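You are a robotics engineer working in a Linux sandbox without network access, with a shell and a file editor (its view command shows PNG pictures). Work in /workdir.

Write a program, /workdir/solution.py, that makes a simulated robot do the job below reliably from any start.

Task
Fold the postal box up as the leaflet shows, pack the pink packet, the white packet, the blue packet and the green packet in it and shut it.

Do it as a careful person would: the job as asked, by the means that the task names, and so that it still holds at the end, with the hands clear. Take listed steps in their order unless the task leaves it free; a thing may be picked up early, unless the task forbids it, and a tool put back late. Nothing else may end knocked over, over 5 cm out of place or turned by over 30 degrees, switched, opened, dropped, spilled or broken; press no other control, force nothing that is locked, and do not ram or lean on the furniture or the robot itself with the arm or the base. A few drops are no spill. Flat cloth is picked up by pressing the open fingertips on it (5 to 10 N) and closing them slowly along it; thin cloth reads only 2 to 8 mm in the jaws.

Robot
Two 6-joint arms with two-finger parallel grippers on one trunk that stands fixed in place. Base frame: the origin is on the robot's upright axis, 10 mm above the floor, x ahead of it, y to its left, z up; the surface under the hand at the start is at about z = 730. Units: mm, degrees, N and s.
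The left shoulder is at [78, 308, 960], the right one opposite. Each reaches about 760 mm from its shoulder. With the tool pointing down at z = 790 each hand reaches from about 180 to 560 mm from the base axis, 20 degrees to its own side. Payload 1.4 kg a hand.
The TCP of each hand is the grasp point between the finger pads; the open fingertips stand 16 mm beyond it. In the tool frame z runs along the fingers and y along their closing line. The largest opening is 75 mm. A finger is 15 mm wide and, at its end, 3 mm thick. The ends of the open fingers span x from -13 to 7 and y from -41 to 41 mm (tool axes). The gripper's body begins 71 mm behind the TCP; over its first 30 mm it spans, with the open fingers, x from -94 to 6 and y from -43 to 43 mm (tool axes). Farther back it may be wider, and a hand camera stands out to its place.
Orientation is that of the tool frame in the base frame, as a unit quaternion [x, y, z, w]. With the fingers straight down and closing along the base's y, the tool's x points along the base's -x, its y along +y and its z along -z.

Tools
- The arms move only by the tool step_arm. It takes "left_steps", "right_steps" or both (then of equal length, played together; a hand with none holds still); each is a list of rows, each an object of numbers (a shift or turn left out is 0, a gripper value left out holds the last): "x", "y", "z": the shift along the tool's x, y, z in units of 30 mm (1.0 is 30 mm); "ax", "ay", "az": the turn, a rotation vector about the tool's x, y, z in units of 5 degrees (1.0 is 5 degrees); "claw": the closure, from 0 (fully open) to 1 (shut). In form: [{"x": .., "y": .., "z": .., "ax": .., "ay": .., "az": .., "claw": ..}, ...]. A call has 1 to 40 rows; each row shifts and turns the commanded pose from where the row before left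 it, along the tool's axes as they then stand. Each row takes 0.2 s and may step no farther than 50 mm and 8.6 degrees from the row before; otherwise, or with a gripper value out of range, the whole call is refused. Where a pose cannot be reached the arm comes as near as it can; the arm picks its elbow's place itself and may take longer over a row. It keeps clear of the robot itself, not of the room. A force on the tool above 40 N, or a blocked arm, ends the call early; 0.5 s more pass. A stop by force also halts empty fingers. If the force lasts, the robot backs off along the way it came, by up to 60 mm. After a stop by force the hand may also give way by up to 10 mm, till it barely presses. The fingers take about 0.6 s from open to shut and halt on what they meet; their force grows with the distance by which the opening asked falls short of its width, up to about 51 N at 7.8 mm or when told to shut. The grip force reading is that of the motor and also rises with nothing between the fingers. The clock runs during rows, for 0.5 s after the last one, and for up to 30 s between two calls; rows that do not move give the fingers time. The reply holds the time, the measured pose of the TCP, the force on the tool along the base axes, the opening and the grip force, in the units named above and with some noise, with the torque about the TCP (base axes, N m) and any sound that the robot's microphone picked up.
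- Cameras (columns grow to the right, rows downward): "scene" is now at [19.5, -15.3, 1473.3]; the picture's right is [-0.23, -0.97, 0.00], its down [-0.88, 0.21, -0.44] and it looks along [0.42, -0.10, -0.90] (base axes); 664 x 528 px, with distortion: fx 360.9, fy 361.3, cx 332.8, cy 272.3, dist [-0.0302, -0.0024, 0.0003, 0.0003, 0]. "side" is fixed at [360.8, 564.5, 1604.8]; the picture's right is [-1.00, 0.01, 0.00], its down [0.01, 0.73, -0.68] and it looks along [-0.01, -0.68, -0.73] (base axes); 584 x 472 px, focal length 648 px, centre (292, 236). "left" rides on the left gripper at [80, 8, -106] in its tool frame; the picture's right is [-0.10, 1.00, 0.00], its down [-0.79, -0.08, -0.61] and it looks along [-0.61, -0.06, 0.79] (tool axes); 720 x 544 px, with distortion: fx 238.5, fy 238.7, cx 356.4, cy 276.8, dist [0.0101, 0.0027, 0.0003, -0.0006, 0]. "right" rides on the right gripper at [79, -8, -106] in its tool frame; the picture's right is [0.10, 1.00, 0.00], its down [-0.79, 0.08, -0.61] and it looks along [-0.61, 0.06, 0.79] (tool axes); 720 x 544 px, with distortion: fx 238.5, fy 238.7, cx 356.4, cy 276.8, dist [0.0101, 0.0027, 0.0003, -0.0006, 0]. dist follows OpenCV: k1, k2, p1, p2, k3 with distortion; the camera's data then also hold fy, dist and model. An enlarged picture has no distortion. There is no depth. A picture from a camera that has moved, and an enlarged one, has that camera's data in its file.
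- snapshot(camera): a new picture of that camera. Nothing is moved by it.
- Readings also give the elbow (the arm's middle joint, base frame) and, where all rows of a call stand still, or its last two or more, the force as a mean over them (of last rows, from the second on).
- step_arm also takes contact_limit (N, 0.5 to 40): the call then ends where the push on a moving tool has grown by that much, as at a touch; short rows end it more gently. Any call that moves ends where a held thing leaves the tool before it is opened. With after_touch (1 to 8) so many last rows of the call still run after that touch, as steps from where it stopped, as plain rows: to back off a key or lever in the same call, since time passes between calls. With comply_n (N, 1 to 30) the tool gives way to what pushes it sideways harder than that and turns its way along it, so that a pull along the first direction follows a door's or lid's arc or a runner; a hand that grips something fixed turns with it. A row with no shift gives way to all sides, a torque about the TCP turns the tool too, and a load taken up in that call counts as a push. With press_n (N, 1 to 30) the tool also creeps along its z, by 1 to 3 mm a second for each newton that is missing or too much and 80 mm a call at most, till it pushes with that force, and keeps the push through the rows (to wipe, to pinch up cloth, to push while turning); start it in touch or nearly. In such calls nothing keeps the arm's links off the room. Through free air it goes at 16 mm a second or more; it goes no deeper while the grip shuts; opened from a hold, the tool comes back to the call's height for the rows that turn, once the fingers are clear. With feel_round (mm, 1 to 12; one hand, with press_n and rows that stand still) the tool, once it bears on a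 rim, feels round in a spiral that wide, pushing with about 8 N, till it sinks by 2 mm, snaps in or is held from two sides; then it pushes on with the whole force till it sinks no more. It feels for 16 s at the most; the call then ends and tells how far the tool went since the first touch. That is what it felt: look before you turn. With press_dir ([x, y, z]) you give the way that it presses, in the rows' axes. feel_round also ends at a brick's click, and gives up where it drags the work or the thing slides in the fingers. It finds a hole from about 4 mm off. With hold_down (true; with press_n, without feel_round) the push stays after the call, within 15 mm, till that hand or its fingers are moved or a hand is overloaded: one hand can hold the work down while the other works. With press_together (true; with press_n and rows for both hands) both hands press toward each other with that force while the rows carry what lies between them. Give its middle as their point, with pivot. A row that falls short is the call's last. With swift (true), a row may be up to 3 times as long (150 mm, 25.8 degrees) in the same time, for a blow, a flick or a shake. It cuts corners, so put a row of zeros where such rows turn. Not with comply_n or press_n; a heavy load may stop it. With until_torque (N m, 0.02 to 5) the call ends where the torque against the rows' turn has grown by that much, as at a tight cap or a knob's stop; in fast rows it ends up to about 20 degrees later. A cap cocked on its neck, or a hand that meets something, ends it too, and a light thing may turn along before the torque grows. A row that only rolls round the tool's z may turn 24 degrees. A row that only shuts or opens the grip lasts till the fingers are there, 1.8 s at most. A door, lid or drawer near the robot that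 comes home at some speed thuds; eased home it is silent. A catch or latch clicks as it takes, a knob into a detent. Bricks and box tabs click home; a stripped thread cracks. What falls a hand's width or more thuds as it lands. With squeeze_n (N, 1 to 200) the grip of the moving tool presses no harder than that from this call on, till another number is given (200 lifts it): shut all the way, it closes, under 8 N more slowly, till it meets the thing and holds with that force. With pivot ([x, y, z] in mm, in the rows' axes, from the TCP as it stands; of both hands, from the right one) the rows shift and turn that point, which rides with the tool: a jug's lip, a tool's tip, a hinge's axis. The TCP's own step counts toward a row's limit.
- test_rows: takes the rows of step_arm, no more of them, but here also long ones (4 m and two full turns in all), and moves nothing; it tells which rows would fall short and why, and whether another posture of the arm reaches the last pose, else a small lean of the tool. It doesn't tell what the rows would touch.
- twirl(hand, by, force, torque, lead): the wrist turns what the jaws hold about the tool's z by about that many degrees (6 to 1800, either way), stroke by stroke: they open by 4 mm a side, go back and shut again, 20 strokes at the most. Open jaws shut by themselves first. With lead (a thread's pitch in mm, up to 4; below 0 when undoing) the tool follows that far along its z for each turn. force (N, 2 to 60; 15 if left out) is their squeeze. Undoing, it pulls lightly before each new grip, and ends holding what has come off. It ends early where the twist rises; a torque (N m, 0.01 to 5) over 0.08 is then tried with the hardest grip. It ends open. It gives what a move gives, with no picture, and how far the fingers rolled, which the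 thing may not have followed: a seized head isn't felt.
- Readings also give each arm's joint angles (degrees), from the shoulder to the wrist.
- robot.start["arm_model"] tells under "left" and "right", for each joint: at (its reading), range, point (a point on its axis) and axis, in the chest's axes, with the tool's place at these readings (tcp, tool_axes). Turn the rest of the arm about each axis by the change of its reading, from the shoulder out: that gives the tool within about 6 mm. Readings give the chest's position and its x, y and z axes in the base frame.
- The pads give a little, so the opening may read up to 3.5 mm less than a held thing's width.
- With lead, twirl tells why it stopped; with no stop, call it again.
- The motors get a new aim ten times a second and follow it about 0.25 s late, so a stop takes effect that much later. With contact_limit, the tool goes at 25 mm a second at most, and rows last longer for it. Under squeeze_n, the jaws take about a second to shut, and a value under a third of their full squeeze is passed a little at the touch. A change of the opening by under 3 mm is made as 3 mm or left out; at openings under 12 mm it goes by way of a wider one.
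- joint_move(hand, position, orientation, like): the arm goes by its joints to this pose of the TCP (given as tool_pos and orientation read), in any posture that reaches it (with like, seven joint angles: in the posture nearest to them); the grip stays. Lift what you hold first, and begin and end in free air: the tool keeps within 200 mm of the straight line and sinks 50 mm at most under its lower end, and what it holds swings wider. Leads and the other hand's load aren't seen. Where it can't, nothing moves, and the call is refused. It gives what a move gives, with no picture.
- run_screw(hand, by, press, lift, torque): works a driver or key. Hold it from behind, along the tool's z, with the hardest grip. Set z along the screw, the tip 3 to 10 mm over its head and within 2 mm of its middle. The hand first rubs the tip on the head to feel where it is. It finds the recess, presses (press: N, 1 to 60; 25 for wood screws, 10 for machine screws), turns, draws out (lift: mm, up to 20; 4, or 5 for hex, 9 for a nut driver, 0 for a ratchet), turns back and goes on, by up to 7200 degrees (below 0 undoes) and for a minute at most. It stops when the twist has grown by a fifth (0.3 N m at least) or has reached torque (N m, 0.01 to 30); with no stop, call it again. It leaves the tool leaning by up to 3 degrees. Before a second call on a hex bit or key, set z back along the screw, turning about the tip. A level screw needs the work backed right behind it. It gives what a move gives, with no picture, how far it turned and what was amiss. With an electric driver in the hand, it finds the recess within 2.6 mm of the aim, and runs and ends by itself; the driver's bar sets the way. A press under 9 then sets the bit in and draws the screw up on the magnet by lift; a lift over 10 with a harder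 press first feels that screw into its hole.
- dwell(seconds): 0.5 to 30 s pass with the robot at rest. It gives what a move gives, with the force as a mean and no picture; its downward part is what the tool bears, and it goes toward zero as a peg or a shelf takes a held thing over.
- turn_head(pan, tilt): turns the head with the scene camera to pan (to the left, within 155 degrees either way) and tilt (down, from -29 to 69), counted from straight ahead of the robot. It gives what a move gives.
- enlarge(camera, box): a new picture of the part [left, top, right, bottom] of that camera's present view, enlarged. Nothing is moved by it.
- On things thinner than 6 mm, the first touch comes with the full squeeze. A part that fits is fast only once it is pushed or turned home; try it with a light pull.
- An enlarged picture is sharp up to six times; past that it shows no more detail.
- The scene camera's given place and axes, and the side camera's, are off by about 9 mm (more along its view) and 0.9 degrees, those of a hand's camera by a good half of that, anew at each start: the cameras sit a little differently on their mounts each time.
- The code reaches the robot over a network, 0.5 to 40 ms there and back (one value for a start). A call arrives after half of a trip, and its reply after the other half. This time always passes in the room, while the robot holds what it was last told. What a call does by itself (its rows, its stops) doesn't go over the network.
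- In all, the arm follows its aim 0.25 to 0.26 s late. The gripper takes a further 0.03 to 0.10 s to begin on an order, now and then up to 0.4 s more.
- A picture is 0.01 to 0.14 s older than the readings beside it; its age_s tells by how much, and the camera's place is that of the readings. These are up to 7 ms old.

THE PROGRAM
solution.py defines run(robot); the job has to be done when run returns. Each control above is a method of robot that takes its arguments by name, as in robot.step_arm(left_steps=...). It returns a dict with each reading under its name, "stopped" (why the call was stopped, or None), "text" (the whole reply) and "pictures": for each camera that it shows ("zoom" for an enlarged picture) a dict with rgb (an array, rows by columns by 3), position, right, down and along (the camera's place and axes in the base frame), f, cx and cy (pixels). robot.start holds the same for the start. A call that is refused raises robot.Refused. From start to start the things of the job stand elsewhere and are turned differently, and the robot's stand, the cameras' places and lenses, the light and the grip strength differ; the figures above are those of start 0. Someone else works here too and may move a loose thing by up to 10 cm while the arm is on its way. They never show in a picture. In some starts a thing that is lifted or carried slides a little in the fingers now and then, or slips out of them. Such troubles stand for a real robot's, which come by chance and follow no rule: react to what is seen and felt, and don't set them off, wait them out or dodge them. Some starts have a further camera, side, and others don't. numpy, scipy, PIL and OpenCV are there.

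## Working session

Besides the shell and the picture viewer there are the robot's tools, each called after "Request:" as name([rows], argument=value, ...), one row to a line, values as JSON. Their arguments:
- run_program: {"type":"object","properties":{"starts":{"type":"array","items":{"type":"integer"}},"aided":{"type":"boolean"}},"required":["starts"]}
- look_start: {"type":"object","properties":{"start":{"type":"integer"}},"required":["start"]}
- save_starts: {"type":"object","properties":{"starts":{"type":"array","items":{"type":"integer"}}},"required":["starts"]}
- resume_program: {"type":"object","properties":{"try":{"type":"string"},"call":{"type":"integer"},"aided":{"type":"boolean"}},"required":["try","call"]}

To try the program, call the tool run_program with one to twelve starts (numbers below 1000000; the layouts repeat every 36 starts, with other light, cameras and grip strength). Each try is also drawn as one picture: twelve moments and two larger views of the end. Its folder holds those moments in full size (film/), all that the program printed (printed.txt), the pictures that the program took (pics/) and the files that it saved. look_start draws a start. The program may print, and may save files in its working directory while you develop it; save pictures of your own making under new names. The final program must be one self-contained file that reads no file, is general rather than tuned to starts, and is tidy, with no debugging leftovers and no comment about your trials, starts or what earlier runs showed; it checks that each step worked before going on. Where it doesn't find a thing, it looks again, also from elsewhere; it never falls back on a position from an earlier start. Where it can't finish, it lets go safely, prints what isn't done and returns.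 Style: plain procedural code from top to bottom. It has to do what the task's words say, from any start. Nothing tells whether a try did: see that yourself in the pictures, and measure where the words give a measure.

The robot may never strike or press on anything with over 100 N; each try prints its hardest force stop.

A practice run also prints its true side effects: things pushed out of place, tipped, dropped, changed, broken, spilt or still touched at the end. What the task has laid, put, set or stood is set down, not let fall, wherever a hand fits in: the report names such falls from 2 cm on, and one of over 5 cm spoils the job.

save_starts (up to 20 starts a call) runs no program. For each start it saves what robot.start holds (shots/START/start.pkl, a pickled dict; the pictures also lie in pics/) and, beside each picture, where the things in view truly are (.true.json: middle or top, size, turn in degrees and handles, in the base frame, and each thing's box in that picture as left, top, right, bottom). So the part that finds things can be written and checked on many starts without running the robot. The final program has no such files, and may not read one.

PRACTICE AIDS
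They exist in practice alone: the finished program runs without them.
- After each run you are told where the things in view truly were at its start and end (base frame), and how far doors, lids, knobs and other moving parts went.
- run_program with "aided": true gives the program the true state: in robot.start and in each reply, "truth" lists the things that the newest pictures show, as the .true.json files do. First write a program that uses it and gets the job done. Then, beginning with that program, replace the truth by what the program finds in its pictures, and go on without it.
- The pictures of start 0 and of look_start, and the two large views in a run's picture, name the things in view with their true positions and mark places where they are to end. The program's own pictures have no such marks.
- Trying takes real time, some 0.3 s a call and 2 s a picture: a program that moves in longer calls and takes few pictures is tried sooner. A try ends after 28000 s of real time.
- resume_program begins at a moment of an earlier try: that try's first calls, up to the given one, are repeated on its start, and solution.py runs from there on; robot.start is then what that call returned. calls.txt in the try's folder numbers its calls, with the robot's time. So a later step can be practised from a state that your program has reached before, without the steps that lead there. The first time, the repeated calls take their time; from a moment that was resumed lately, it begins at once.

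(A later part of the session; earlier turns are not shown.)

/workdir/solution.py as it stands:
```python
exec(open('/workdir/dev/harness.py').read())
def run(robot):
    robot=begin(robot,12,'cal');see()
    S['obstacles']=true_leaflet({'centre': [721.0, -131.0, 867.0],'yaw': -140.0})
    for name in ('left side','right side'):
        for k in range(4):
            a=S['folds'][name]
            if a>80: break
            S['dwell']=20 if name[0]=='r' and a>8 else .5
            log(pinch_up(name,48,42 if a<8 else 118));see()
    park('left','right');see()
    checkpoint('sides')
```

```bash
cd /workdir && dev/o
```

```text
/workdir/runs/021_start25
[95]  ([399.0, -1.0, 736.0], 61.0, 0) {}
[95] pinch left side right 56.6 [ 27.9  67.4  51.2  58.   85.2 -29.1]
[100] press right tip [ -24.7 -121.1   -1. ] want [ -22.1 -121.     2.3] dq [-0.1 -0.3  1.4 -1.   0.2 -0.1] F [ 5.7 -3.6 20.7] 75.0 0.0
[102] shut right tip [ -22.4 -115.1   -0.8] want [ -22.1 -119.     2.4] dq [ 0.2 -0.1  0.9 -0.5 -0.4  0.1] F [ 1.9 -6.3 16.4] 71.0 8.2
[104] up right tip [ -25.4 -107.6   12.8] want [ -22.1 -112.9   18.5] dq [-0.2 -0.   0.8  0.1 -1.9 -0.1] F [ 2.5 -5.7 17.8] 64.0 8.3
[105] up ([399.0, -1.0, 736.0], 61.0, 0) {'left side': 40.9}
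[107] True
[108]  ([398.0, -1.0, 736.0], 61.0, 0) {'left side': 16.7}
[108] pinch left side right 56.6 [ 27.9  67.1  51.8  57.7  85.2 -29.1]
[112] press right tip [ -23.2 -121.3   -0.5] want [ -22.1 -121.     2.3] dq [-0.   0.1  0.4 -0.4  0.3 -0. ] F [-4.4  4.  17.2] 74.9 0.0
[114] shut right tip [ -21.2 -115.6    0. ] want [ -22.1 -118.     2.4] dq [ 0.2 -0.4  1.4 -1.3 -0.3  0.1] F [ 3.7 -5.  15.8] 67.9 6.7
[116] up right tip [ -21.8 -104.8   13.8] want [-22.1 -93.6  11.1] dq [-1.  -0.   0.  -1.6  0.6 -1.2] F [ 0.9 -6.6 18.5] 41.9 6.6
[117] up ([386.0, 5.0, 736.0], 62.0, 0) {'left side': 57.0}
[119] True
[120]  ([380.0, 8.0, 736.0], 62.0, 0) {'left side': 28.0}
[120] pinch left side right 56.6 [ 29.9  64.   58.   54.5  85.3 -28.1]
[124] press right tip [ -23.6 -121.    -0.4] want [ -22.1 -121.     2.3] dq [ 0.1  0.2  0.4 -0.3  0.4  0.1] F [ 0.8  0.3 16.8] 74.9 0.6
[126] shut right tip [ -21.9 -113.6   -0.2] want [ -22.1 -116.2    2.5] dq [ 0.1 -0.2  1.  -0.9 -0.5  0.1] F [ 1.4 -2.9 14.9] 63.7 6.1
[128] up right tip [ -21.9 -102.6   12.1] want [-22.1 -93.6  11.1] dq [-0.9  0.1 -0.  -1.3  0.3 -0.6] F [-0.9 -7.  17.9] 36.9 9.8
[129] up ([368.0, 13.0, 736.0], 63.0, 0) {'left side': 73.0}
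[131] True
[132]  ([361.0, 16.0, 736.0], 63.0, 0) {'left side': 37.9}
[132] pinch left side right 58.5 [ 33.6  68.1  49.5  58.5  85.4 -25.4]
[136] press right tip [   2.9 -120.2   -0.6] want [   5.9 -121.     2.3] dq [ 0.  -0.1  1.  -0.4  0.3 -0. ] F [-3.   1.5 16.4] 74.9 0.1
[138] shut right tip [   4.  -106.9    0.1] want [   5.9 -113.9    2.5] dq [ 0.3 -0.7  1.9 -0.8 -0.5  1.2] F [ 5.6 -6.6 15.2] 49.1 3.4
[140] up right tip [  3.8 -91.    7.8] want [  5.9 -93.6  11.1] dq [-0.1 -0.1  0.5  0.  -1.   0.1] F [-0.5 -3.6 18.3] 26.7 0.1
[141] up ([362.0, 16.0, 736.0], 63.0, 0) {'left side': 114.2}
[143] True
[144]  ([355.0, 19.0, 736.0], 64.0, 0) {'left side': 60.3}
[144] pinch right side left 44.2 [ 25.6  28.9 136.6  15.3  70.6  88.9]
[150] press left tip [ 27.3 124.1   0.4] want [ 24.2 121.1   2.9] dq [-0.1  0.1  0.1  0.4  0.9 -0.2] F [-0.3  1.4 19.3] 75.0 0.0
[152] shut left tip [ 27.7 117.2   1. ] want [ 24.2 119.1   3. ] dq [-0.3  0.2 -0.1 -0.4  0.7 -0.1] F [-0.1  8.5 23.5] 69.5 15.3
[154] up left tip [ 26.8 106.3  15. ] want [ 24.2 112.7  19.1] dq [-0.1  0.4 -0.6 -1.1  0.7  0.5] F [ 0.6  5.5 21.1] 57.7 0.1
[155] up ([354.0, 19.0, 736.0], 64.0, 0) {'right side': 3.6, 'left side': 60.3}
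[157] True
[158]  ([355.0, 18.0, 736.0], 64.0, 0) {'right side': 3.6, 'left side': 60.3}
[158] pinch right side left 49.2 [ 25.8  28.9 136.5  15.3  70.6  89.1]
[162] press left tip [ 26.4 126.6   1.1] want [ 24.2 121.1   2.9] dq [ 0.2 -0.   0.   1.2  1.  -0.1] F [ 0.6  4.4 25.1] 74.5 0.0
[164] shut left tip [ 27.  118.4   1.4] want [ 24.2 119.1   3. ] dq [-0.1  0.1 -0.1  0.   0.8  0.2] F [ 1.1  8.7 24.5] 65.4 14.5
[166] up left tip [ 26.5 112.4  15.3] want [ 24.2 113.4  17.7] dq [ 0.1  0.3 -0.3 -0.   0.9  0.6] F [-0.8  7.5 21.9] 60.8 9.0
[167] up ([355.0, 18.0, 736.0], 64.0, 0) {'right side': 37.7, 'left side': 60.3}
[169] True
[170]  ([356.0, 18.0, 736.0], 64.0, 0) {'right side': 15.1, 'left side': 60.3}
[170] pinch right side right 28.1 [64.2 55.3 74.5 44.3 91.7  3.7]
[175] press right tip [ 30.7 124.2  -0.8] want [ 33.9 121.    2.3] dq [ 0.3 -0.   0.9 -0.5 -0.3  0.4] F [-4.   0.9 18.5] 74.9 0.0
[177] shut right tip [ 30.8 118.3  -0.7] want [ 33.9 118.2   2.4] dq [0.3 0.3 0.3 0.  0.8 0.2] F [ 0.9  2.7 16.1] 64.1 8.7
[179] up right tip [ 31.4 107.9  13.4] want [33.9 93.6 11.1] dq [ 1.4  0.2 -0.3  1.3 -0.8  0.1] F [-4.3  8.7 18. ] 42.8 10.8
[180] up ([364.0, 13.0, 736.0], 63.0, 0) {'right side': 56.0, 'left side': 60.0}
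[182] True
[183]  ([369.0, 9.0, 736.0], 62.0, 0) {'right side': 30.3, 'left side': 60.0}
[183] pinch right side right 39.6 [62.  50.  84.8 39.3 91.7  3.5]
[187] press right tip [  5.1 122.5  -0.1] want [  5.9 121.    2.3] dq [ 0.1  0.8 -0.8  0.7 -0.3  0.1] F [-1.7 -1.6 13.7] 74.8 0.0
[189] shut right tip [  5.  115.9  -0.3] want [  5.9 115.7   2.5] dq [ 0.1  0.8 -0.7  0.6  0.3  0. ] F [-0.5  1.9 15.3] 62.7 6.7
[191] up right tip [  4.5 105.1  11.6] want [ 5.9 93.6 11.1] dq [ 1.   0.2  0.2  0.3 -1.   0.8] F [-3.2  8.7 17.8] 34.2 7.6
[192] up ([376.0, 5.0, 736.0], 62.0, 0) {'right side': 79.8, 'left side': 59.8}
[194] True
[195]  ([383.0, -2.0, 736.0], 61.0, 0) {'right side': 45.8, 'left side': 59.7}
[197]  ([383.0, -2.0, 736.0], 61.0, 0) {}
[197] CHECKPOINT sides
```

```bash
cd /workdir; ls; ls src dev runs | head -120; wc -l src/*.py dev/harness.py solution.py
```

```text
dev
pics
runs
shots
solution.py
src
start0
dev:
a.png
b.png
base0.py
c.png
cal25.pkl
cal25b.pkl
exp.py
harness.py
hinges.py
kin0.py
m0.png
m1.png
m2.png
mont.py
o
ortho.py
rect.py
summ.py
t.py
t2.py
t3.py
vis0.py

runs:
003_start20
004_start20
005_start20
006_start25
007_start25
008_start25
009_start25
010_start25
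011_start25
012_start25
013_start25
014_start25
015_start25
016_start25
017_start25
018_start25
019_start25
020_start25
021_start25

src:
a_geometry.py
b_box.py
c_camera.py
d_move.py
e_room.py
h_fold.py
  175 src/a_geometry.py
   85 src/b_box.py
  102 src/c_camera.py
   98 src/d_move.py
  230 src/e_room.py
   96 src/h_fold.py
   83 dev/harness.py
   12 solution.py
  881 total
```

```bash
cd /workdir; cat src/a_geometry.py src/b_box.py src/c_camera.py
```

```text
from itertools import product

import cv2
import numpy as np
from scipy.optimize import least_squares
from scipy.spatial.distance import cdist
from scipy.spatial.transform import Rotation

inv = np.linalg.inv
norm = np.linalg.norm
EYE = np.eye(4)

# What the program knows at present: readings, calibration, the box and its surroundings.
S = {}


class GiveUp(Exception):
    """A step cannot be done."""


# ---------------------------------------------------------------- rigid transforms

def turn(axis, degrees):
    """4x4 turn(s) about coordinate axis 0, 1 or 2."""
    a = np.radians(degrees)
    m = np.zeros(np.shape(a) + (4, 4)) + EYE
    i, j = (axis + 1) % 3, (axis + 2) % 3
    m[..., i, i] = m[..., j, j] = np.cos(a)
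    m[..., j, i] = np.sin(a)
    m[..., i, j] = -np.sin(a)
    return m


def shift(*xyz):
    """4x4 shift(s), from three numbers or an array of vectors."""
    v = np.asarray(xyz if len(xyz) == 3 else xyz[0], float)
    m = np.zeros(v.shape[:-1] + (4, 4)) + EYE
    m[..., :3, 3] = v
    return m


def motion(x):
    """4x4 from a shift and a rotation vector in degrees."""
    m = shift(x[:3])
    m[:3, :3] = cv2.Rodrigues(np.radians(np.asarray(x[3:6], float)))[0]
    return m


def unmotion(m):
    return np.r_[m[:3, 3], np.degrees(Rotation.from_matrix(m[:3, :3]).as_rotvec())]


def carry(m, points):
    return np.asarray(points, float) @ m[:3, :3].T + m[:3, 3]


def unit(v):
    v = np.asarray(v, float)
    return v / (norm(v, axis=-1, keepdims=True) + 1e-9)


def flat_pose(x, y, yaw):
    return shift(x, y, 0) @ turn(2, yaw)


def flat_numbers(m):
    return np.array([m[0, 3], m[1, 3], np.degrees(np.arctan2(m[1, 0], m[0, 0]))])


def between(a, b, step, turn_step=6.0):
    """Poses along the straight line from a (left out) to b."""
    spin = unmotion(inv(a) @ b)[3:]
    way = b[:3, 3] - a[:3, 3]
    n = int(max(norm(way) / step, norm(spin) / turn_step)) + 1
    return [shift(way * k / n) @ a @ motion(np.r_[0, 0, 0, spin * k / n]) for k in range(1, n + 1)]


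# ---------------------------------------------------------------- the arms

SIDE = {"left": 1, "right": -1}
OTHER = {"left": "right", "right": "left"}
JOINT_LOW = np.array([-148, -88, 2, -88, 2, -118.0])
JOINT_HIGH = np.array([173, 118, 175, 88, 178, 118.0])
TOOL = shift(166.3, 0, -44) @ turn(1, 90)
TIP = shift(0, 0, 16)


def arm_frames(hand, q):
    """Frames of the six links and of the TCP, counted from the arm's foot."""
    s = SIDE[hand]
    q = np.asarray(q, float)
    frames = [turn(2, -s * q[..., 0])]
    for link in (shift(20, 0, 0) @ turn(1, q[..., 1]),
                 shift(0, 0, 264) @ turn(1, q[..., 2] - 90),
                 shift(245, 0, 60) @ turn(1, q[..., 3]),
                 shift(74, 0, 0) @ turn(2, s * (q[..., 4] - 90)),
                 turn(0, -s * q[..., 5]), TOOL):
        frames.append(frames[-1] @ link)
    return frames


def arm_joints(hand, tcp):
    """Joint angles for TCP pose(s) counted from the arm's foot; NaN where out of reach."""
    s = SIDE[hand]
    wrist = tcp @ inv(TOOL)
    x, y, z = np.moveaxis(wrist[..., :3, 3], -1, 0)
    swing = np.degrees(np.arctan2(y, x))
    m = turn(2, -swing) @ wrist
    yaw = np.arcsin(np.clip(m[..., 1, 0], -1, 1))
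    pitch = np.arctan2(-m[..., 2, 0], m[..., 0, 0])
    roll = np.arctan2(-m[..., 1, 2], m[..., 1, 1])
    out = np.hypot(x, y) - 20 - 74 * np.cos(pitch)
    up = z + 74 * np.sin(pitch)
    fore = np.hypot(245, 60)
    c = (out ** 2 + up ** 2 - 264 ** 2 - fore ** 2) / (2 * 264 * fore)
    bend = np.arccos(np.where(np.abs(c) < 1, c, np.nan))
    shoulder = np.degrees(np.arctan2(out, up) - np.arctan2(fore * np.sin(bend), 264 + fore * c))
    elbow = np.degrees(bend + np.arctan2(60, 245))
    return np.stack([-s * swing, shoulder, elbow, np.degrees(pitch) - shoulder - elbow + 90,
                     90 + s * np.degrees(yaw), -s * np.degrees(roll)], -1)


def foot(hand):
    return shift(60, 300 * SIDE[hand], 960)


def weight_torques(hand, q):
    """Rough torque (N m) of the arm's own weight on each joint."""
    f = arm_frames(hand, q)
    masses = [(1, 1.3, (0, 0, 132)), (2, 1.0, (122, 0, 30)), (3, 0.45, (74, 0, 0)),
              (4, 0.35, (10, 0, 0)), (5, 0.6, (75, 0, -10))]
    torques = np.zeros(np.shape(q))
    for link, mass, centre in masses:
        at = f[link] @ np.r_[centre, 1]
        for j in range(1, min(link, 4) + 1):
            axis = f[j][..., :3, 1] if j < 4 else SIDE[hand] * f[j][..., :3, 2]
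            lever = at[..., :3] - f[j][..., :3, 3]
            torques[..., j] += 0.00981 * mass * (axis[..., 1] * lever[..., 0] - axis[..., 0] * lever[..., 1])
    return torques


# An arm's calibration: its foot (6), joint offsets (6), sag per N m (6), camera mount (6).
CAL_MEAN = np.r_[np.zeros(12), 0, 0.05, 0.04, 0.35, 0.9, 0, np.zeros(6)]
CAL_SPREAD = np.r_[12, 12, 15, 1, 1, 1.5, 0.01, 1, 1, 2.5, 2.5, 3,
                   0.001, 0.02, 0.03, 0.2, 0.5, 0.001, 3, 3, 6, 0.4, 0.4, 0.4]


def true_foot(hand, cal):
    return shift(0, 0, -S["table_z"]) @ foot(hand) @ motion(cal[:6])


def true_frames(hand, q, cal=None):
    """Link and TCP frames in the table frame, for joint readings q."""
    cal = S["cal"][hand] if cal is None else cal
    base = true_foot(hand, cal)
    return [base @ f for f in arm_frames(hand, q + cal[6:12] + cal[12:18] * weight_torques(hand, q))]


def tip_pose(hand, q=None):
    """Pose of the point midway between the fingertips, in the table frame."""
    return true_frames(hand, S["q"][hand] if q is None else q)[-1] @ TIP


def tip_joints(hand, tip):
    """Joint readings at which the fingertips truly have the given pose(s)."""
    cal = S["cal"][hand]
    q = arm_joints(hand, inv(true_foot(hand, cal)) @ np.asarray(tip) @ inv(TIP)) - cal[6:12]
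    return q - cal[12:18] * weight_torques(hand, q)


def joint_room(q):
    """Degrees left to the nearest joint limit (a stretched elbow counts as one)."""
    low = JOINT_LOW + [0, 0, 20, 0, 15, 0]
    high = JOINT_HIGH - [0, 0, 0, 0, 15, 0]
    return np.nan_to_num(np.minimum(q - low, high - q), nan=-99).min(-1)
# ---------------------------------------------------------------- the box

# Box frame: origin under the middle of the floor, x to the front wall, y to the right side, z up.
CARD = 3.0
PACKETS = {"pink": (70, 44, 26), "white": (72, 42, 19), "blue": (66, 46, 21), "green": (68, 42, 28)}


def mirrored(half):
    return half + [(x, -y) for x, y in half[::-1]]


def list_panels():
    """name: (parent, point on the crease, way from the crease outward, outline in the flat blank)."""
    panels = {
        "floor": (None, None, None, mirrored([(91.6, 106.5), (-91.6, 106.5)])),
        "front": ("floor", (91.6, 0), (1, 0), mirrored([(139.6, 108), (91.6, 108)])),
        "top": ("front", (139.6, 0), (1, 0), mirrored([(146.4, 103.6), (139.6, 104)])),
        "inner": ("top", (146.4, 0), (1, 0), mirrored([(192.6, 41.5), (195.5, 43), (195.5, 75), (192.6, 76.5),
                                                       (192.6, 100.8), (146.4, 103.6)])),
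        "back": ("floor", (-91.6, 0), (-1, 0), mirrored([(-91.6, 106.5), (-139.6, 106.5)])),
        "lid": ("back", (-139.6, 0), (-1, 0), mirrored([(-139.6, 102.5), (-312.5, 102.5)])),
        "flap": ("lid", (-312.5, 0), (-1, 0), mirrored([(-312.5, 97.4), (-352.3, 85.4)])),
    }
    for s, name in ((1, "right "), (-1, "left ")):
        for part, parent, crease, way, outline in (
                ("side", "floor", (0, 106.5), (0, 1),
                 [(88.2, 106.5), (88.2, 154.5), (-88.2, 154.5), (-88.2, 106.5)]),
                ("front ear", name + "side", (88.2, 131), (1, 0),
                 [(88.2, 110), (148.2, 110), (148.2, 142.5), (128.4, 152.5), (88.2, 152.5)]),
                ("back ear", name + "side", (-88.2, 131), (-1, 0),
                 [(-88.2, 152.5), (-123.4, 152.5), (-143.5, 142.5), (-143.5, 110), (-88.2, 110)]),
                ("wing", "lid", (-226, 102.1), (0, 1),
                 [(-145, 102.5), (-146.8, 109.3), (-155.7, 121.3), (-170.7, 132.2), (-189.5, 142),
                  (-290.3, 142), (-305.8, 102.5)])):
            panels[name + part] = (parent, (crease[0], s * crease[1]), (way[0], s * way[1]),
                                   [(x, s * y) for x, y in outline][::s])
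    return panels


PANELS = list_panels()
# A crease's frame in the flat blank: x along it, y out across its panel, z toward the box's inside.
CREASES = {name: shift(*at, CARD / 2) @ turn(2, np.degrees(np.arctan2(way[1], way[0])) - 90)
           for name, (parent, at, way, _) in PANELS.items() if parent}


def crease_turn(name, degrees):
    return CREASES[name] @ turn(0, degrees) @ inv(CREASES[name])


def panel_poses(box, folds):
    """For each panel, the transform from the flat blank to where the panel now is."""
    poses = {"floor": box}
    for name, (parent, _, _, _) in PANELS.items():
        if parent:
            poses[name] = poses[parent] @ crease_turn(name, folds.get(name, 0.0))
    return poses


def crease_frame(name, folds=None):
    """The crease's frame in the box frame, turned with its panel."""
    return panel_poses(EYE, {**S["folds"], **(folds or {})})[name] @ CREASES[name]


def in_blank(point):
    return any(cv2.pointPolygonTest(np.float32(p[3]), (float(point[0]), float(point[1])), False) >= 0
               for p in PANELS.values())


def list_rim():
    """Points along the flat blank's outer rim, with their outward normals."""
    points, normals = [], []
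    for _, _, _, outline in PANELS.values():
        corners = np.array(outline, float)
        for a, b in zip(corners, np.roll(corners, -1, 0)):
            length, way = norm(b - a), unit(b - a)
            out = np.array([way[1], -way[0]])
            for t in np.linspace(3, length - 3, int(length / 4)) if length > 9 else []:
                p = a + way * t
                if not any(in_blank(p + out * d) for d in (1, 4, 8)):
                    points.append([*p, CARD])
                    normals.append([*out, 0])
    return np.array(points), np.array(normals)


RIM, RIM_OUT = list_rim()
# ---------------------------------------------------------------- pictures

def stated_pose(picture):
    """The camera's pose in the base frame, as the robot states it."""
    m = shift(picture["position"])
    axes = np.array([picture["right"], picture["down"], picture["along"]]).T
    m[:3, :3] = Rotation.from_matrix(axes).as_matrix()
    return m


def to_pixels(picture, points):
    """Pixels of points that are given in the camera's frame."""
    z = np.maximum(points[..., 2], 1)
    x, y = points[..., 0] / z, points[..., 1] / z
    if picture.get("dist") is not None:
        k1, k2, p1, p2, k3 = picture["dist"]
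        r = np.minimum(x * x + y * y, 4)
        g = 1 + k1 * r + k2 * r * r + k3 * r ** 3
        x, y = (x * g + 2 * p1 * x * y + p2 * (r + 2 * x * x), y * g + p1 * (r + 2 * y * y) + 2 * p2 * x * y)
    return np.stack([picture["cx"] + picture["f"] * x, picture["cy"] + picture.get("fy", picture["f"]) * y], -1) - 0.5


def sample(image, pixels):
    """Image values at pixel positions of any shape; zero outside the image."""
    xy = np.clip(pixels, -1e4, 1e4).astype(np.float32)
    grid = xy.reshape(-1, xy.shape[-2], 2)
    values = cv2.remap(image, grid[..., 0], grid[..., 1], cv2.INTER_LINEAR)
    return values.reshape(xy.shape[:-1] + image.shape[2:])


def colour_maps(picture):
    """How much card each pixel holds, and masks of card and of table."""
    rgb = cv2.GaussianBlur(picture["rgb"].astype(np.float32), (0, 0), 0.8) + 2
    red = np.log(rgb[..., 0] / rgb[..., 1])
    yellow = np.log(rgb[..., 1] / rgb[..., 2])
    table = (red < -0.17) & (rgb[..., 1] > 20)
    card = (red > 0.1) & (yellow > 0.15) & (rgb[..., 0] > 25)
    table_red = np.exp(np.median(red[table])) if table.any() else 0.7
    return rgb[..., 0] - table_red * rgb[..., 1], card.astype(np.float32), table.astype(np.float32)


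def trace_rim(picture, maps, view, reach):
    """Where card meets table, near where view (blank to camera) puts the flat blank's rim."""
    amount, card, table = maps
    points = carry(view, RIM)
    at = to_pixels(picture, points)
    along = to_pixels(picture, carry(view, RIM + np.cross([0, 0, 1], RIM_OUT))) - at
    out = unit(along[:, ::-1] * [1, -1])
    out *= np.sign(((to_pixels(picture, carry(view, RIM + RIM_OUT)) - at) * out).sum(1))[:, None]
    thick = np.maximum(((to_pixels(picture, carry(view, RIM - [0, 0, CARD])) - at) * out).sum(1), 0)
    steps = np.arange(-reach, reach + 0.1, 0.5)
    n = out[:, None]
    line = at[:, None] + steps[:, None] * n
    drop = sample(amount, line - 0.75 * n) - sample(amount, line + 0.75 * n)
    fits = (sample(card, line - 2.5 * n) > 0.9) & (sample(table, line + (3 + thick[:, None, None]) * n) > 0.9)
    score = drop * fits * (1 - 0.5 * np.abs(steps) / reach)
    i = np.arange(len(at))
    j = np.clip(score.argmax(1), 1, len(steps) - 2)
    for _ in range(2):
        j = np.clip(j + (drop[i, j + 1] > drop[i, j]) - (drop[i, j - 1] > drop[i, j]).astype(int), 1, len(steps) - 2)
    peak = (drop[i, j + 1] - drop[i, j - 1]) / (2 * drop[i, j] - drop[i, j + 1] - drop[i, j - 1] + 1e-6)
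    found = at + (steps[j] + 0.25 * np.clip(peak, -1, 1))[:, None] * out
    good = (score[i, j] > 1.5) & (points[:, 2] > 20)
    return RIM[good], found[good], out[good]


def rim_errors(picture, view, traced):
    points, found, out = traced
    return ((to_pixels(picture, carry(view, points)) - found) * out).sum(1)


def fit_rim(picture, view, reaches=(40, 30, 20, 12, 8, 5, 4)):
    """Refine view (blank to camera); also gives the rim points that agree with it."""
    maps = colour_maps(picture)
    for reach in reaches:
        traced = trace_rim(picture, maps, view, reach)
        fit = least_squares(lambda x: np.r_[rim_errors(picture, motion(x) @ view, traced), x * reach / 40],
                            np.zeros(6), loss="cauchy", f_scale=reach / 8, max_nfev=15)
        view = motion(fit.x) @ view
    agree = np.abs(rim_errors(picture, view, traced)) < 0.7
    return view, tuple(part[agree] for part in traced)


def hand_camera(hand, q, cal=None):
    """True pose of a hand's camera in the table frame."""
    cal = S["cal"][hand] if cal is None else cal
    return true_frames(hand, q, cal)[-1] @ S["mount"][hand] @ motion(cal[18:24])


def fit_arm(hand, sights):
    """Calibrate an arm from (joint readings, picture, traced rim, box pose) of several views."""
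    qs = np.array([sight[0] for sight in sights])

    def errors(x):
        cameras = inv(hand_camera(hand, qs + np.c_[x[24:] * 0.12, np.zeros((len(qs), 5))],
                                  CAL_MEAN + CAL_SPREAD * x[:24]))
        return np.concatenate([rim_errors(picture, camera @ box, traced) / 0.6
                               for camera, (_, picture, traced, box) in zip(cameras, sights)] + [x])

    fit = least_squares(errors, np.r_[(S["cal"][hand] - CAL_MEAN) / CAL_SPREAD, np.zeros(len(qs))], method="lm")
    S["cal"][hand] = CAL_MEAN + CAL_SPREAD * fit.x[:24]
    return 0.6 * np.sqrt(np.mean(fit.fun[:-len(fit.x)] ** 2))
```

```bash
cd /workdir; cat src/d_move.py src/e_room.py src/h_fold.py
```

```text
# ---------------------------------------------------------------- moving

def read_tcp(reply, hand):
    m = shift(reply[hand + "_tool_pos"])
    m[:3, :3] = Rotation.from_quat(reply[hand + "_orientation"]).as_matrix()
    return m


def take_readings(reply):
    """Note joint angles (sharpened by the finer position reading) and openings."""
    S["reply"] = reply
    for hand in SIDE:
        q = np.delete(reply[hand + "_joint angles"], 2)
        places = (foot(hand) @ arm_frames(hand, q + np.vstack([np.zeros(6), 0.01 * np.eye(6)]))[-1])[:, :3, 3]
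        slope = (places[1:] - places[0]).T / 0.01
        miss = reply[hand + "_tool_pos"] - places[0]
        S["q"][hand] = q + slope.T @ np.linalg.solve(slope @ slope.T + 2 * np.eye(3), miss)
        S["width"][hand] = reply[hand + "_width"]


def step_row(a, b):
    x = unmotion(inv(a) @ b) / [30, 30, 30, 5, 5, 5]
    return dict(zip(("x", "y", "z", "ax", "ay", "az"), map(float, x)))


def play(paths, jaws=None, **options):
    """Send each hand along its list of joint aims, one row each. False if the call was stopped."""
    rows = {}
    for hand, path in paths.items():
        poses = [S["aim"][hand]]
        for tcp in foot(hand) @ arm_frames(hand, path)[-1]:
            poses += between(poses[-1], tcp, 45, 8)
        rows[hand] = [step_row(a, b) for a, b in zip(poses, poses[1:])]
        S["aim"][hand] = poses[-1]
        if jaws is not None:
            widths = np.interp(np.linspace(0, 1, len(poses))[1:], np.linspace(0, 1, np.size(jaws)), np.ravel(jaws))
            for row, width in zip(rows[hand], widths):
                row["claw"] = float(np.clip(1 - width / 75, 0, 1))
    count = max(map(len, rows.values()))
    for first in range(0, count, 40):
        steps = {hand + "_steps": (r + [{}] * (count - len(r)))[first:first + 40] for hand, r in rows.items()}
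        reply = S["robot"].step_arm(**steps, **options)
        take_readings(reply)
        if reply["stopped"] or "out of reach" in reply["text"]:
            log("STOPPED", reply["stopped"])
            for hand in rows:
                S["aim"][hand] = read_tcp(reply, hand)
            return False
    return True


def aimed_joints(hand):
    return arm_joints(hand, inv(foot(hand)) @ S["aim"][hand])


def aimed_tip(hand):
    return tip_pose(hand, aimed_joints(hand))


# The joints are springs with friction: N m per degree, and degrees that each trails its aim.
STIFFNESS = np.array([1.4, 1.4, 1.4, 0.175, 0.175, 0.175])
TRAIL = np.array([0.25, 0.8, 0.7, 0.45, 0.5, 0.45])


def force_lead(hand, q, force, finger=0.0):
    """How far the aims must lead joint angles q for the fingertips to push with force."""
    tips = tip_pose(hand, q[:, None] + np.vstack([np.zeros(6), 0.01 * np.eye(6)]))
    places = tips[..., :3, 3] + tips[..., :3, 1] * np.reshape(finger, (-1, 1, 1))
    levers = (places[:, 1:] - places[:, :1]) / np.radians(0.01) / 1000
    return (levers * np.reshape(force, (-1, 1, 3))).sum(-1) / STIFFNESS


def follow(hand, path, force=(0, 0, 0), finger=0.0, **options):
    """Take the joints along path, making up for friction, with the fingertips pushing with force."""
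    path = np.asarray(path)
    change = np.diff(np.vstack([S["want"][hand], path]), axis=0)
    change[0] = path[0] - S["q"][hand]
    aims = path + TRAIL * np.tanh(change / 0.08) + force_lead(hand, path, force, finger)
    S["want"][hand] = path[-1]
    done = play({hand: np.clip(aims, JOINT_LOW + 0.5, JOINT_HIGH - 0.5)}, **options)
    if not done:
        S["want"][hand] = S["q"][hand]
    return done


def slide(hand, tips, step=10.0, force=(0, 0, 0), **options):
    """Take the fingertips in straight lines through the given poses, step mm a row."""
    poses = [tip_pose(hand, S["want"][hand])]
    for tip in np.reshape(tips, (-1, 4, 4)):
        poses += between(poses[-1], tip, step, min(6.0, step))
    path = tip_joints(hand, poses[1:])
    path = path[np.isfinite(path).all(1)]
    return len(path) > 0 and follow(hand, path, force, **options)


def set_jaws(hand, width, **options):
    row = {"claw": float(np.clip(1 - width / 75, 0, 1))}
    take_readings(S["robot"].step_arm(**{hand + "_steps": [row, {}]}, **options))
# ---------------------------------------------------------------- room to move

# The robot as balls: (link, x, y, z, radius) for the arm, (x, y, z, radius) from the fingertips for the hand.
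ARM_BALLS = [(1, 0, 0, 20, 50), (1, 0, 0, 105, 45), (1, 0, 0, 185, 45), (1, 0, 0, 264, 58), (2, 50, 0, 55, 52),
             (2, 115, 0, 60, 40), (2, 180, 0, 60, 38), (2, 245, 0, 60, 46), (3, 37, 0, 25, 40),
             (3, 74, 0, 60, 42), (3, 74, 0, 0, 38)]
PALM_BALLS = np.array([(-44, 0, -150, 31), (-44, 0, -122, 31), (-83, 0, -118, 18),
                       (10, 0, -138, 14), (45, 0, -138, 16), (87, 0, -136, 26)]
                      + [(x, y, -95, 19) for x in (-80, -44, -7) for y in (-30, 0, 30)], float)
BODY = len(ARM_BALLS) + len(PALM_BALLS)


def list_finger_balls():
    balls = []
    for depth in (1, 7, 14, 22, 31, 41, 52, 64, 76):
        radius = np.interp(depth, (0, 28, 70), (1, 3, 12))
        back = np.interp(depth, (0, 48, 60, 68), (-5, -48, -65, -92)) + radius
        for x in np.linspace(7 - radius, back, int((7 - radius - back) / (7 + radius)) + 2):
            balls += [(x, radius, -depth, radius), (x, -radius, -depth, radius)]
    return np.array(balls)


FINGER_BALLS = list_finger_balls()
OUTER_BALLS = np.r_[3:BODY, BODY + np.flatnonzero(np.isin(FINGER_BALLS[:, 2], (-1, -41, -76)))]
PARKED = np.array([-45, 10, 80, 80, 90, 0.0])


def placed(pose, balls):
    centres = balls[..., :3] @ np.swapaxes(pose[..., :3, :3], -1, -2) + pose[..., None, :3, 3]
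    return np.concatenate([centres, np.broadcast_to(balls[..., 3:], centres.shape[:-1] + (1,))], -1)


def finger_balls(width):
    return FINGER_BALLS + np.sign(FINGER_BALLS) * [0, 0.5, 0, 0] * np.asarray(width, float)[..., None, None]


def robot_balls(hand, q, width):
    """All balls of one arm, in the table frame: the first BODY of them are not fingers."""
    frames = true_frames(hand, q)
    tip = frames[-1] @ TIP
    return np.concatenate([placed(frames[ball[0]], np.array([ball[1:]], float)) for ball in ARM_BALLS]
                          + [placed(tip, PALM_BALLS), placed(tip, finger_balls(width))], -2)


def block_gaps(balls, pose, half):
    """Distance of each ball from a block with that middle pose and those half sizes."""
    beyond = np.abs((balls[..., :3] - pose[..., None, :3, 3]) @ pose[..., :3, :3]) - half
    outside = np.maximum(beyond, 0)
    return np.sqrt((outside * outside).sum(-1)) + np.minimum(beyond.max(-1), 0) - balls[..., 3]


def ball_gaps(balls, others):
    """Distance of each ball from the nearest of the others."""
    others = others.reshape(-1, 4)
    gaps = cdist(balls.reshape(-1, 4)[:, :3], others[:, :3]) - others[:, 3]
    return gaps.min(1).reshape(balls.shape[:-1]) - balls[..., 3]


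def trunk_blocks():
    """The robot's shoulder plate and the mast of its head."""
    return [(shift(40, 0, 830 - S["table_z"]), (120, 430, 30)), (shift(-30, 0, 1200 - S["table_z"]), (50, 40, 350))]


def panel_blocks(box, folds):
    blocks = {}
    for name, pose in panel_poses(box, folds).items():
        outline = np.array(PANELS[name][3])
        low, high = outline.min(0), outline.max(0)
        blocks[name] = (pose @ shift(*(low + high) / 2, CARD / 2), np.r_[(high - low) / 2, CARD / 2])
    return blocks


def work_blocks(box=None, folds=None):
    """The box's panels and the packets, as they are or as they would be."""
    blocks = panel_blocks(S["box"] if box is None else box, {**S["folds"], **(folds or {})})
    for name, pose in S["packets"].items():
        blocks[name] = (pose @ shift(0, 0, PACKETS[name][2] / 2), np.array(PACKETS[name]) / 2)
    return blocks


def spare_room(balls, blocks, touch=()):
    """Millimetres to spare for each pose of an arm. Its fingers may meet what touch names."""
    near = balls[..., 4:, :]
    own = norm(balls[..., 11:, None, :3] - balls[..., None, :3, :3], axis=-1).min(-1) - balls[..., 11:, 3] - 55
    spare = [own.min(-1)] + [block_gaps(near, *block).min(-1) - 8 for block in trunk_blocks() + S["obstacles"]]
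    gaps = {name: block_gaps(near, *block) for name, block in blocks.items()}
    gaps["table"] = near[..., 2] - near[..., 3]
    for name, gap in gaps.items():
        spare.append(1.5 * gap[..., :BODY - 4].min(-1) - 3)
        if name not in touch:
            spare.append(3 * gap[..., BODY - 4:].min(-1) - 3)
    return np.min(spare, axis=0)


def joint_line(a, b, step):
    return np.linspace(a, b, int(np.abs((b - a) * [1, 1, 1, 0.7, 0.6, 0.6]).max() / step) + 2)


def find_way(hand, goal):
    """Joint waypoints that take an arm to goal through free air, or None."""
    blocks, other = work_blocks(), OTHER[hand]
    others = robot_balls(other, np.array([S["q"][other], aimed_joints(other)]), S["width"][other])

    def spare(path):
        balls = robot_balls(hand, path, S["width"][hand])
        return np.minimum(spare_room(balls, blocks), ball_gaps(balls, others).min(-1) - 15)

    def free(a, b):
        path = joint_line(a, b, 1.5)
        from_ends = np.abs(path[:, None] - ends).max(-1)
        return (spare(path) > np.minimum((at_ends - 2 + 0.7 * from_ends).min(-1), 18)).all()

    ends = np.array([S["q"][hand], goal])
    at_ends = spare(ends)
    if free(*ends):
        return [goal]
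    rng = np.random.default_rng(0)
    trees = [[ends[0]]], [[ends[1]]]
    for k in range(400):
        grown, facing = trees[k % 2], trees[1 - k % 2]
        branch = grown[rng.integers(len(grown))]
        q = branch[-1] + rng.uniform(0.3, 1.5) * rng.normal([0, -10, -6, 8, 0, 0], [8, 6, 8, 12, 8, 12])
        if joint_room(q) > 2 and q[1] > -35 and free(branch[-1], q):
            grown.append(branch + [q])
            for rest in sorted(facing, key=lambda way: norm(way[-1] - q))[:2] + facing[-1:]:
                if free(q, rest[-1]):
                    return (grown[-1] + rest[::-1])[::1 - 2 * (k % 2)][1:]
    return None


def travel(hand, goal):
    """Take an arm to joint angles goal through free air."""
    for _ in range(3):
        way = find_way(hand, goal)
        if way is None:
            break
        way = [S["q"][hand]] + way
        if follow(hand, np.vstack([joint_line(a, b, 5)[1:] for a, b in zip(way, way[1:])])):
            return
    raise GiveUp(f"the {hand} arm finds no free way")


def park(*hands):
    for hand in hands:
        if np.abs(S["want"][hand] - PARKED).max() > 1:
            travel(hand, PARKED)


# A move is a dict: hand, tips (fingertip poses in the box frame, the first in free air), widths,
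# forces (box frame), touch, cost, and the folds or box poses that it brings about on the way.

def make_move(hand, tips, widths, touch, cost, forces=(0, 0, 0), **more):
    return dict(hand=hand, tips=np.array(tips), widths=np.broadcast_to(widths, len(tips)), touch=touch, cost=cost,
                forces=np.broadcast_to(forces, (len(tips), 3)), **more)


def within_reach(moves):
    """The moves that the joints allow, the most promising first."""
    found = []
    for hand in SIDE:
        own = [move for move in moves if move["hand"] == hand]
        if own:
            paths = tip_joints(hand, S["box"] @ np.concatenate([move["tips"] for move in own]))
            for move, path in zip(own, np.split(paths, np.cumsum([len(move["tips"]) for move in own]))):
                room = joint_room(path).min()
                if room > 2 and np.abs(np.diff(path, axis=0)).max() < 100:
                    found.append({**move, "path": path, "score": min(2 * room, 30) - move["cost"]})
    return sorted(found, key=lambda move: -move["score"])


def measure_room(move):
    """Note in move the room that it takes, and give the millimetres that it has to spare."""
    hand, path = move["hand"], move["path"]
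    aims = path + force_lead(hand, path, move["forces"] @ S["box"][:3, :3].T)
    balls, aimed = robot_balls(hand, path, move["widths"]), robot_balls(hand, aims, move["widths"])
    move["balls"] = np.concatenate([balls, aimed[np.abs(aims - path).max(1) > 1]])[:, OUTER_BALLS]
    blocks = work_blocks(S["box"] @ move.get("boxes", np.eye(4)), move.get("folds"))
    return min(spare_room(balls, blocks, move["touch"]).min(), 30,
               block_gaps(aimed[:, 4:], *trunk_blocks()[0]).min() - 8,
               10 * np.minimum(aims - JOINT_LOW - [0, 0, 15, 0, 5, 0], JOINT_HIGH - [0, 0, 0, 0, 5, 0] - aims).min())


def choose(moves, holds=None):
    """The best move, with the best of the holds for the other hand under "hold". None if nothing fits."""
    best, best_score = None, -np.inf
    holds_of = {}
    for move in within_reach(moves)[:400]:
        if move["score"] + 30 <= best_score + 3:
            break
        spare, other = measure_room(move), OTHER[move["hand"]]
        if spare <= 0 or move["score"] + spare <= best_score:
            continue
        if holds is None:
            best, best_score = move, move["score"] + spare
            continue
        if other not in holds_of:
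            rated = [(measure_room(hold), hold) for hold in within_reach([h for h in holds if h["hand"] == other])]
            holds_of[other] = [pair for pair in rated if pair[0] > 0]
        for hold_spare, hold in holds_of[other]:
            score = move["score"] + hold["score"] - 30
            if score + min(spare, hold_spare) > best_score:
                both = min(spare, hold_spare, ball_gaps(hold["balls"][1:], move["balls"]).min() - 15)
                if both > 0 and score + both > best_score:
                    best, best_score = {**move, "hold": hold}, score + both
    return best and {**best, "score": best_score}


def begin_move(move):
    """Bring the hand, with the right opening, to the move's first pose."""
    hand = move["hand"]
    if abs(S["width"][hand] - move["widths"][0]) > 2:
        set_jaws(hand, move["widths"][0])
    goal = tip_joints(hand, S["box"] @ move["tips"][0])
    travel(hand, goal if joint_room(goal) > -3 else move["path"][0])


def go_through(move, first, last, step=4.0, **options):
    """Play the move's poses first to last, with its forces, step mm a row."""
    tips, forces, widths = [], [], []
    for i in range(first, last + 1):
        part = between(move["tips"][max(i - 1, 0)], move["tips"][i], step, min(step, 6))
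        tips += part
        forces += list(np.linspace(move["forces"][max(i - 1, 0)], move["forces"][i], len(part) + 1)[1:])
        widths += list(np.linspace(move["widths"][max(i - 1, 0)], move["widths"][i], len(part) + 1)[1:])
    path = tip_joints(move["hand"], S["box"] @ np.array(tips))
    if not np.isfinite(path).all():
        return False
    options.setdefault("jaws", widths)
    return follow(move["hand"], path, np.array(forces) @ S["box"][:3, :3].T,
                  move.get("finger", 0) * np.array(widths) / 2, **options)
# ---------------------------------------------------------------- folding

def pointing(heading, lean=0.0):
    """Fingers down, camera toward heading, leaning by lean within the fingers' own plane (positive:
    the camera rises). The lower corner of the fingertips lies at the origin."""
    return turn(2, heading) @ turn(1, -lean) @ turn(0, 180) @ shift(np.interp(lean, (-4, 4), (-6, 4)), 0, 0)


def floor_holds(places, press=16.0):
    """Ways to hold the box down with both fingertips on flat card."""
    holds = []
    for hand, (x, y), heading, lean in product(SIDE, places, range(0, 360, 30), (-25, 5, 22, 40)):
        tip = shift(x, y, CARD) @ pointing(heading, lean)
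        holds.append(make_move(hand, [shift(0, 0, 65) @ tip, shift(0, 0, 8) @ tip, tip, tip], 60,
                               ("table", "floor", "back", "lid"), abs(lean) / 8,
                               [(0, 0, 0)] * 3 + [(0, 0, -press)]))
    return holds


def take_hold(hold):
    begin_move(hold)
    return go_through(hold, 1, 1, 12) and go_through(hold, 2, 2, 2.5) and go_through(hold, 3, 3)


def leave_hold(hold):
    slide(hold["hand"], tip_pose(hold["hand"]))
    slide(hold["hand"], shift(0, 0, 65) @ tip_pose(hold["hand"]), 10)


def pinch_moves(name, length, start, end):
    """One fingertip bears on the floor while the other takes the panel's edge up, from start to end degrees."""
    crease = crease_frame(name, {name: 0})
    angles = np.radians(np.linspace(start, end, 7))
    inside = 71 - length
    edge = (length - 1.5j) * np.exp(1j * angles) + inside - 1.5j
    first_roll = np.clip(start - 55, -2, 30)
    height = (edge[0] * np.exp(-1j * np.radians(first_roll))).imag
    rolls = np.minimum(np.degrees(np.angle(edge) - np.arcsin(height / np.abs(edge))), 36)
    widths = np.r_[75, 75, 75, 75, (edge * np.exp(-1j * np.radians(rolls))).real]
    spans = shift(0, -inside, 1.5) @ turn(0, np.r_[[first_roll] * 4, rolls]) @ shift(np.outer(widths / 2, (0, 1, 0)))
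    spans = np.concatenate([spans, [spans[-1], shift(0, 0, 25) @ spans[-1] @ shift(0, 0, 50)]])
    spans[:2] = shift([(0, 0, 60), (0, 0, 8)]) @ spans[:2]
    push = crease[:3, :3] @ ((0, -5, -20) if start < 8 else (0, -3, -17))
    forces = [(0, 0, 0)] * 3 + [push * (0, 0, 1)] + [push] * 7 + [(0, 0, 0)] * 2
    return [make_move(hand, crease @ shift(along, 0, 0) @ spans @ pointing(heading, lean), np.r_[widths, widths[-1], 75],
                      ("table", PANELS[name][0], name, "inner"), abs(lean) / 4 + abs(along) / 15, forces,
                      finger=0.9 if heading == 0 else -0.9,
                      folds={name: np.r_[[start] * 4, np.degrees(angles), end, end - 25]})
            for hand, along, heading, lean in product(SIDE, (-55, -28, 0, 28, 55), (0, 180), (-30, -18, -6, 6, 18, 30))]


def pinch_up(name, length, end):
    """Fold a panel that lies on the table up toward end degrees."""
    start = S["folds"][name]
    move = choose(pinch_moves(name, length, start, end))
    if move is None:
        return False
    hand = move["hand"]
    log("pinch", name, hand, move["score"], move["path"][3])
    park(OTHER[hand])
    begin_move(move)
    if go_through(move, 1, 1, 12) and go_through(move, 2, 2, 2.5) and go_through(move, 3, 3):
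        st(hand, "press")
        shut = move["widths"][10] - (8 if end < 80 else 0)
        go_through(move, 4, 4, jaws=shut, squeeze_n=12 if start < 8 else 9)
        take_readings(S["robot"].dwell(seconds=0.5))
        st(hand, "shut")
        go_through(move, 5, 10, 2.5, jaws=shut)
        take_readings(S["robot"].dwell(seconds=S.get("dwell", 0.5)))
        st(hand, "up"); tell("up", hand)
    slide(hand, tip_pose(hand), jaws=75)
    slide(hand, S["box"] @ move["tips"][12], 10, squeeze_n=200)
    return True


def ear_moves(name, end):
    """Push an ear round with the shut fingers, from where it stands to end degrees."""
    angles = np.linspace(S["folds"][name], end, 8)
    frames = crease_frame(name, {name: angles})
    upward = np.sign(frames[0][2, 0])
    moves = []
    for heading, lean, roll in product(range(0, 360, 30), (-25, 0, 20), (-25, 0, 25)):
        lie = turn(2, heading) @ turn(0, roll) @ turn(1, -lean) @ turn(0, 180)
        balls = FINGER_BALLS[:, :3] @ lie[:3, :3].T @ frames[:, :3, :3]
        reach = np.where(upward * balls[..., 0] < 22.5, balls[..., 2] + FINGER_BALLS[:, 3], -99)
        share = np.exp(reach - reach.max(1, keepdims=True))
        out = 36 - (share * balls[..., 1]).sum(1) / share.sum(1)
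        places = np.c_[np.zeros(8), out, -1.5 - reach.max(1), np.ones(8)]
        tips = shift(np.einsum("nij,nj->ni", frames, places)[:, :3]) @ lie
        before = shift(-8 * frames[0, :3, 2]) @ tips[0]
        after = shift(-20 * frames[-1, :3, 2]) @ tips[-1]
        tips = [shift(0, 0, 45) @ before, before, *tips, after, shift(0, 0, 45) @ after]
        forces = np.vstack([np.zeros((3, 3)), 1.2 * frames[1:, :3, 2], np.zeros((2, 3))])
        moves += [make_move(hand, tips, 0, (name,), (abs(lean) + abs(roll)) / 6 + reach[-1].max() / 3, forces,
                            folds={name: np.r_[angles[0], angles[0], angles, end - 25, end - 25]}) for hand in SIDE]
    return moves
```

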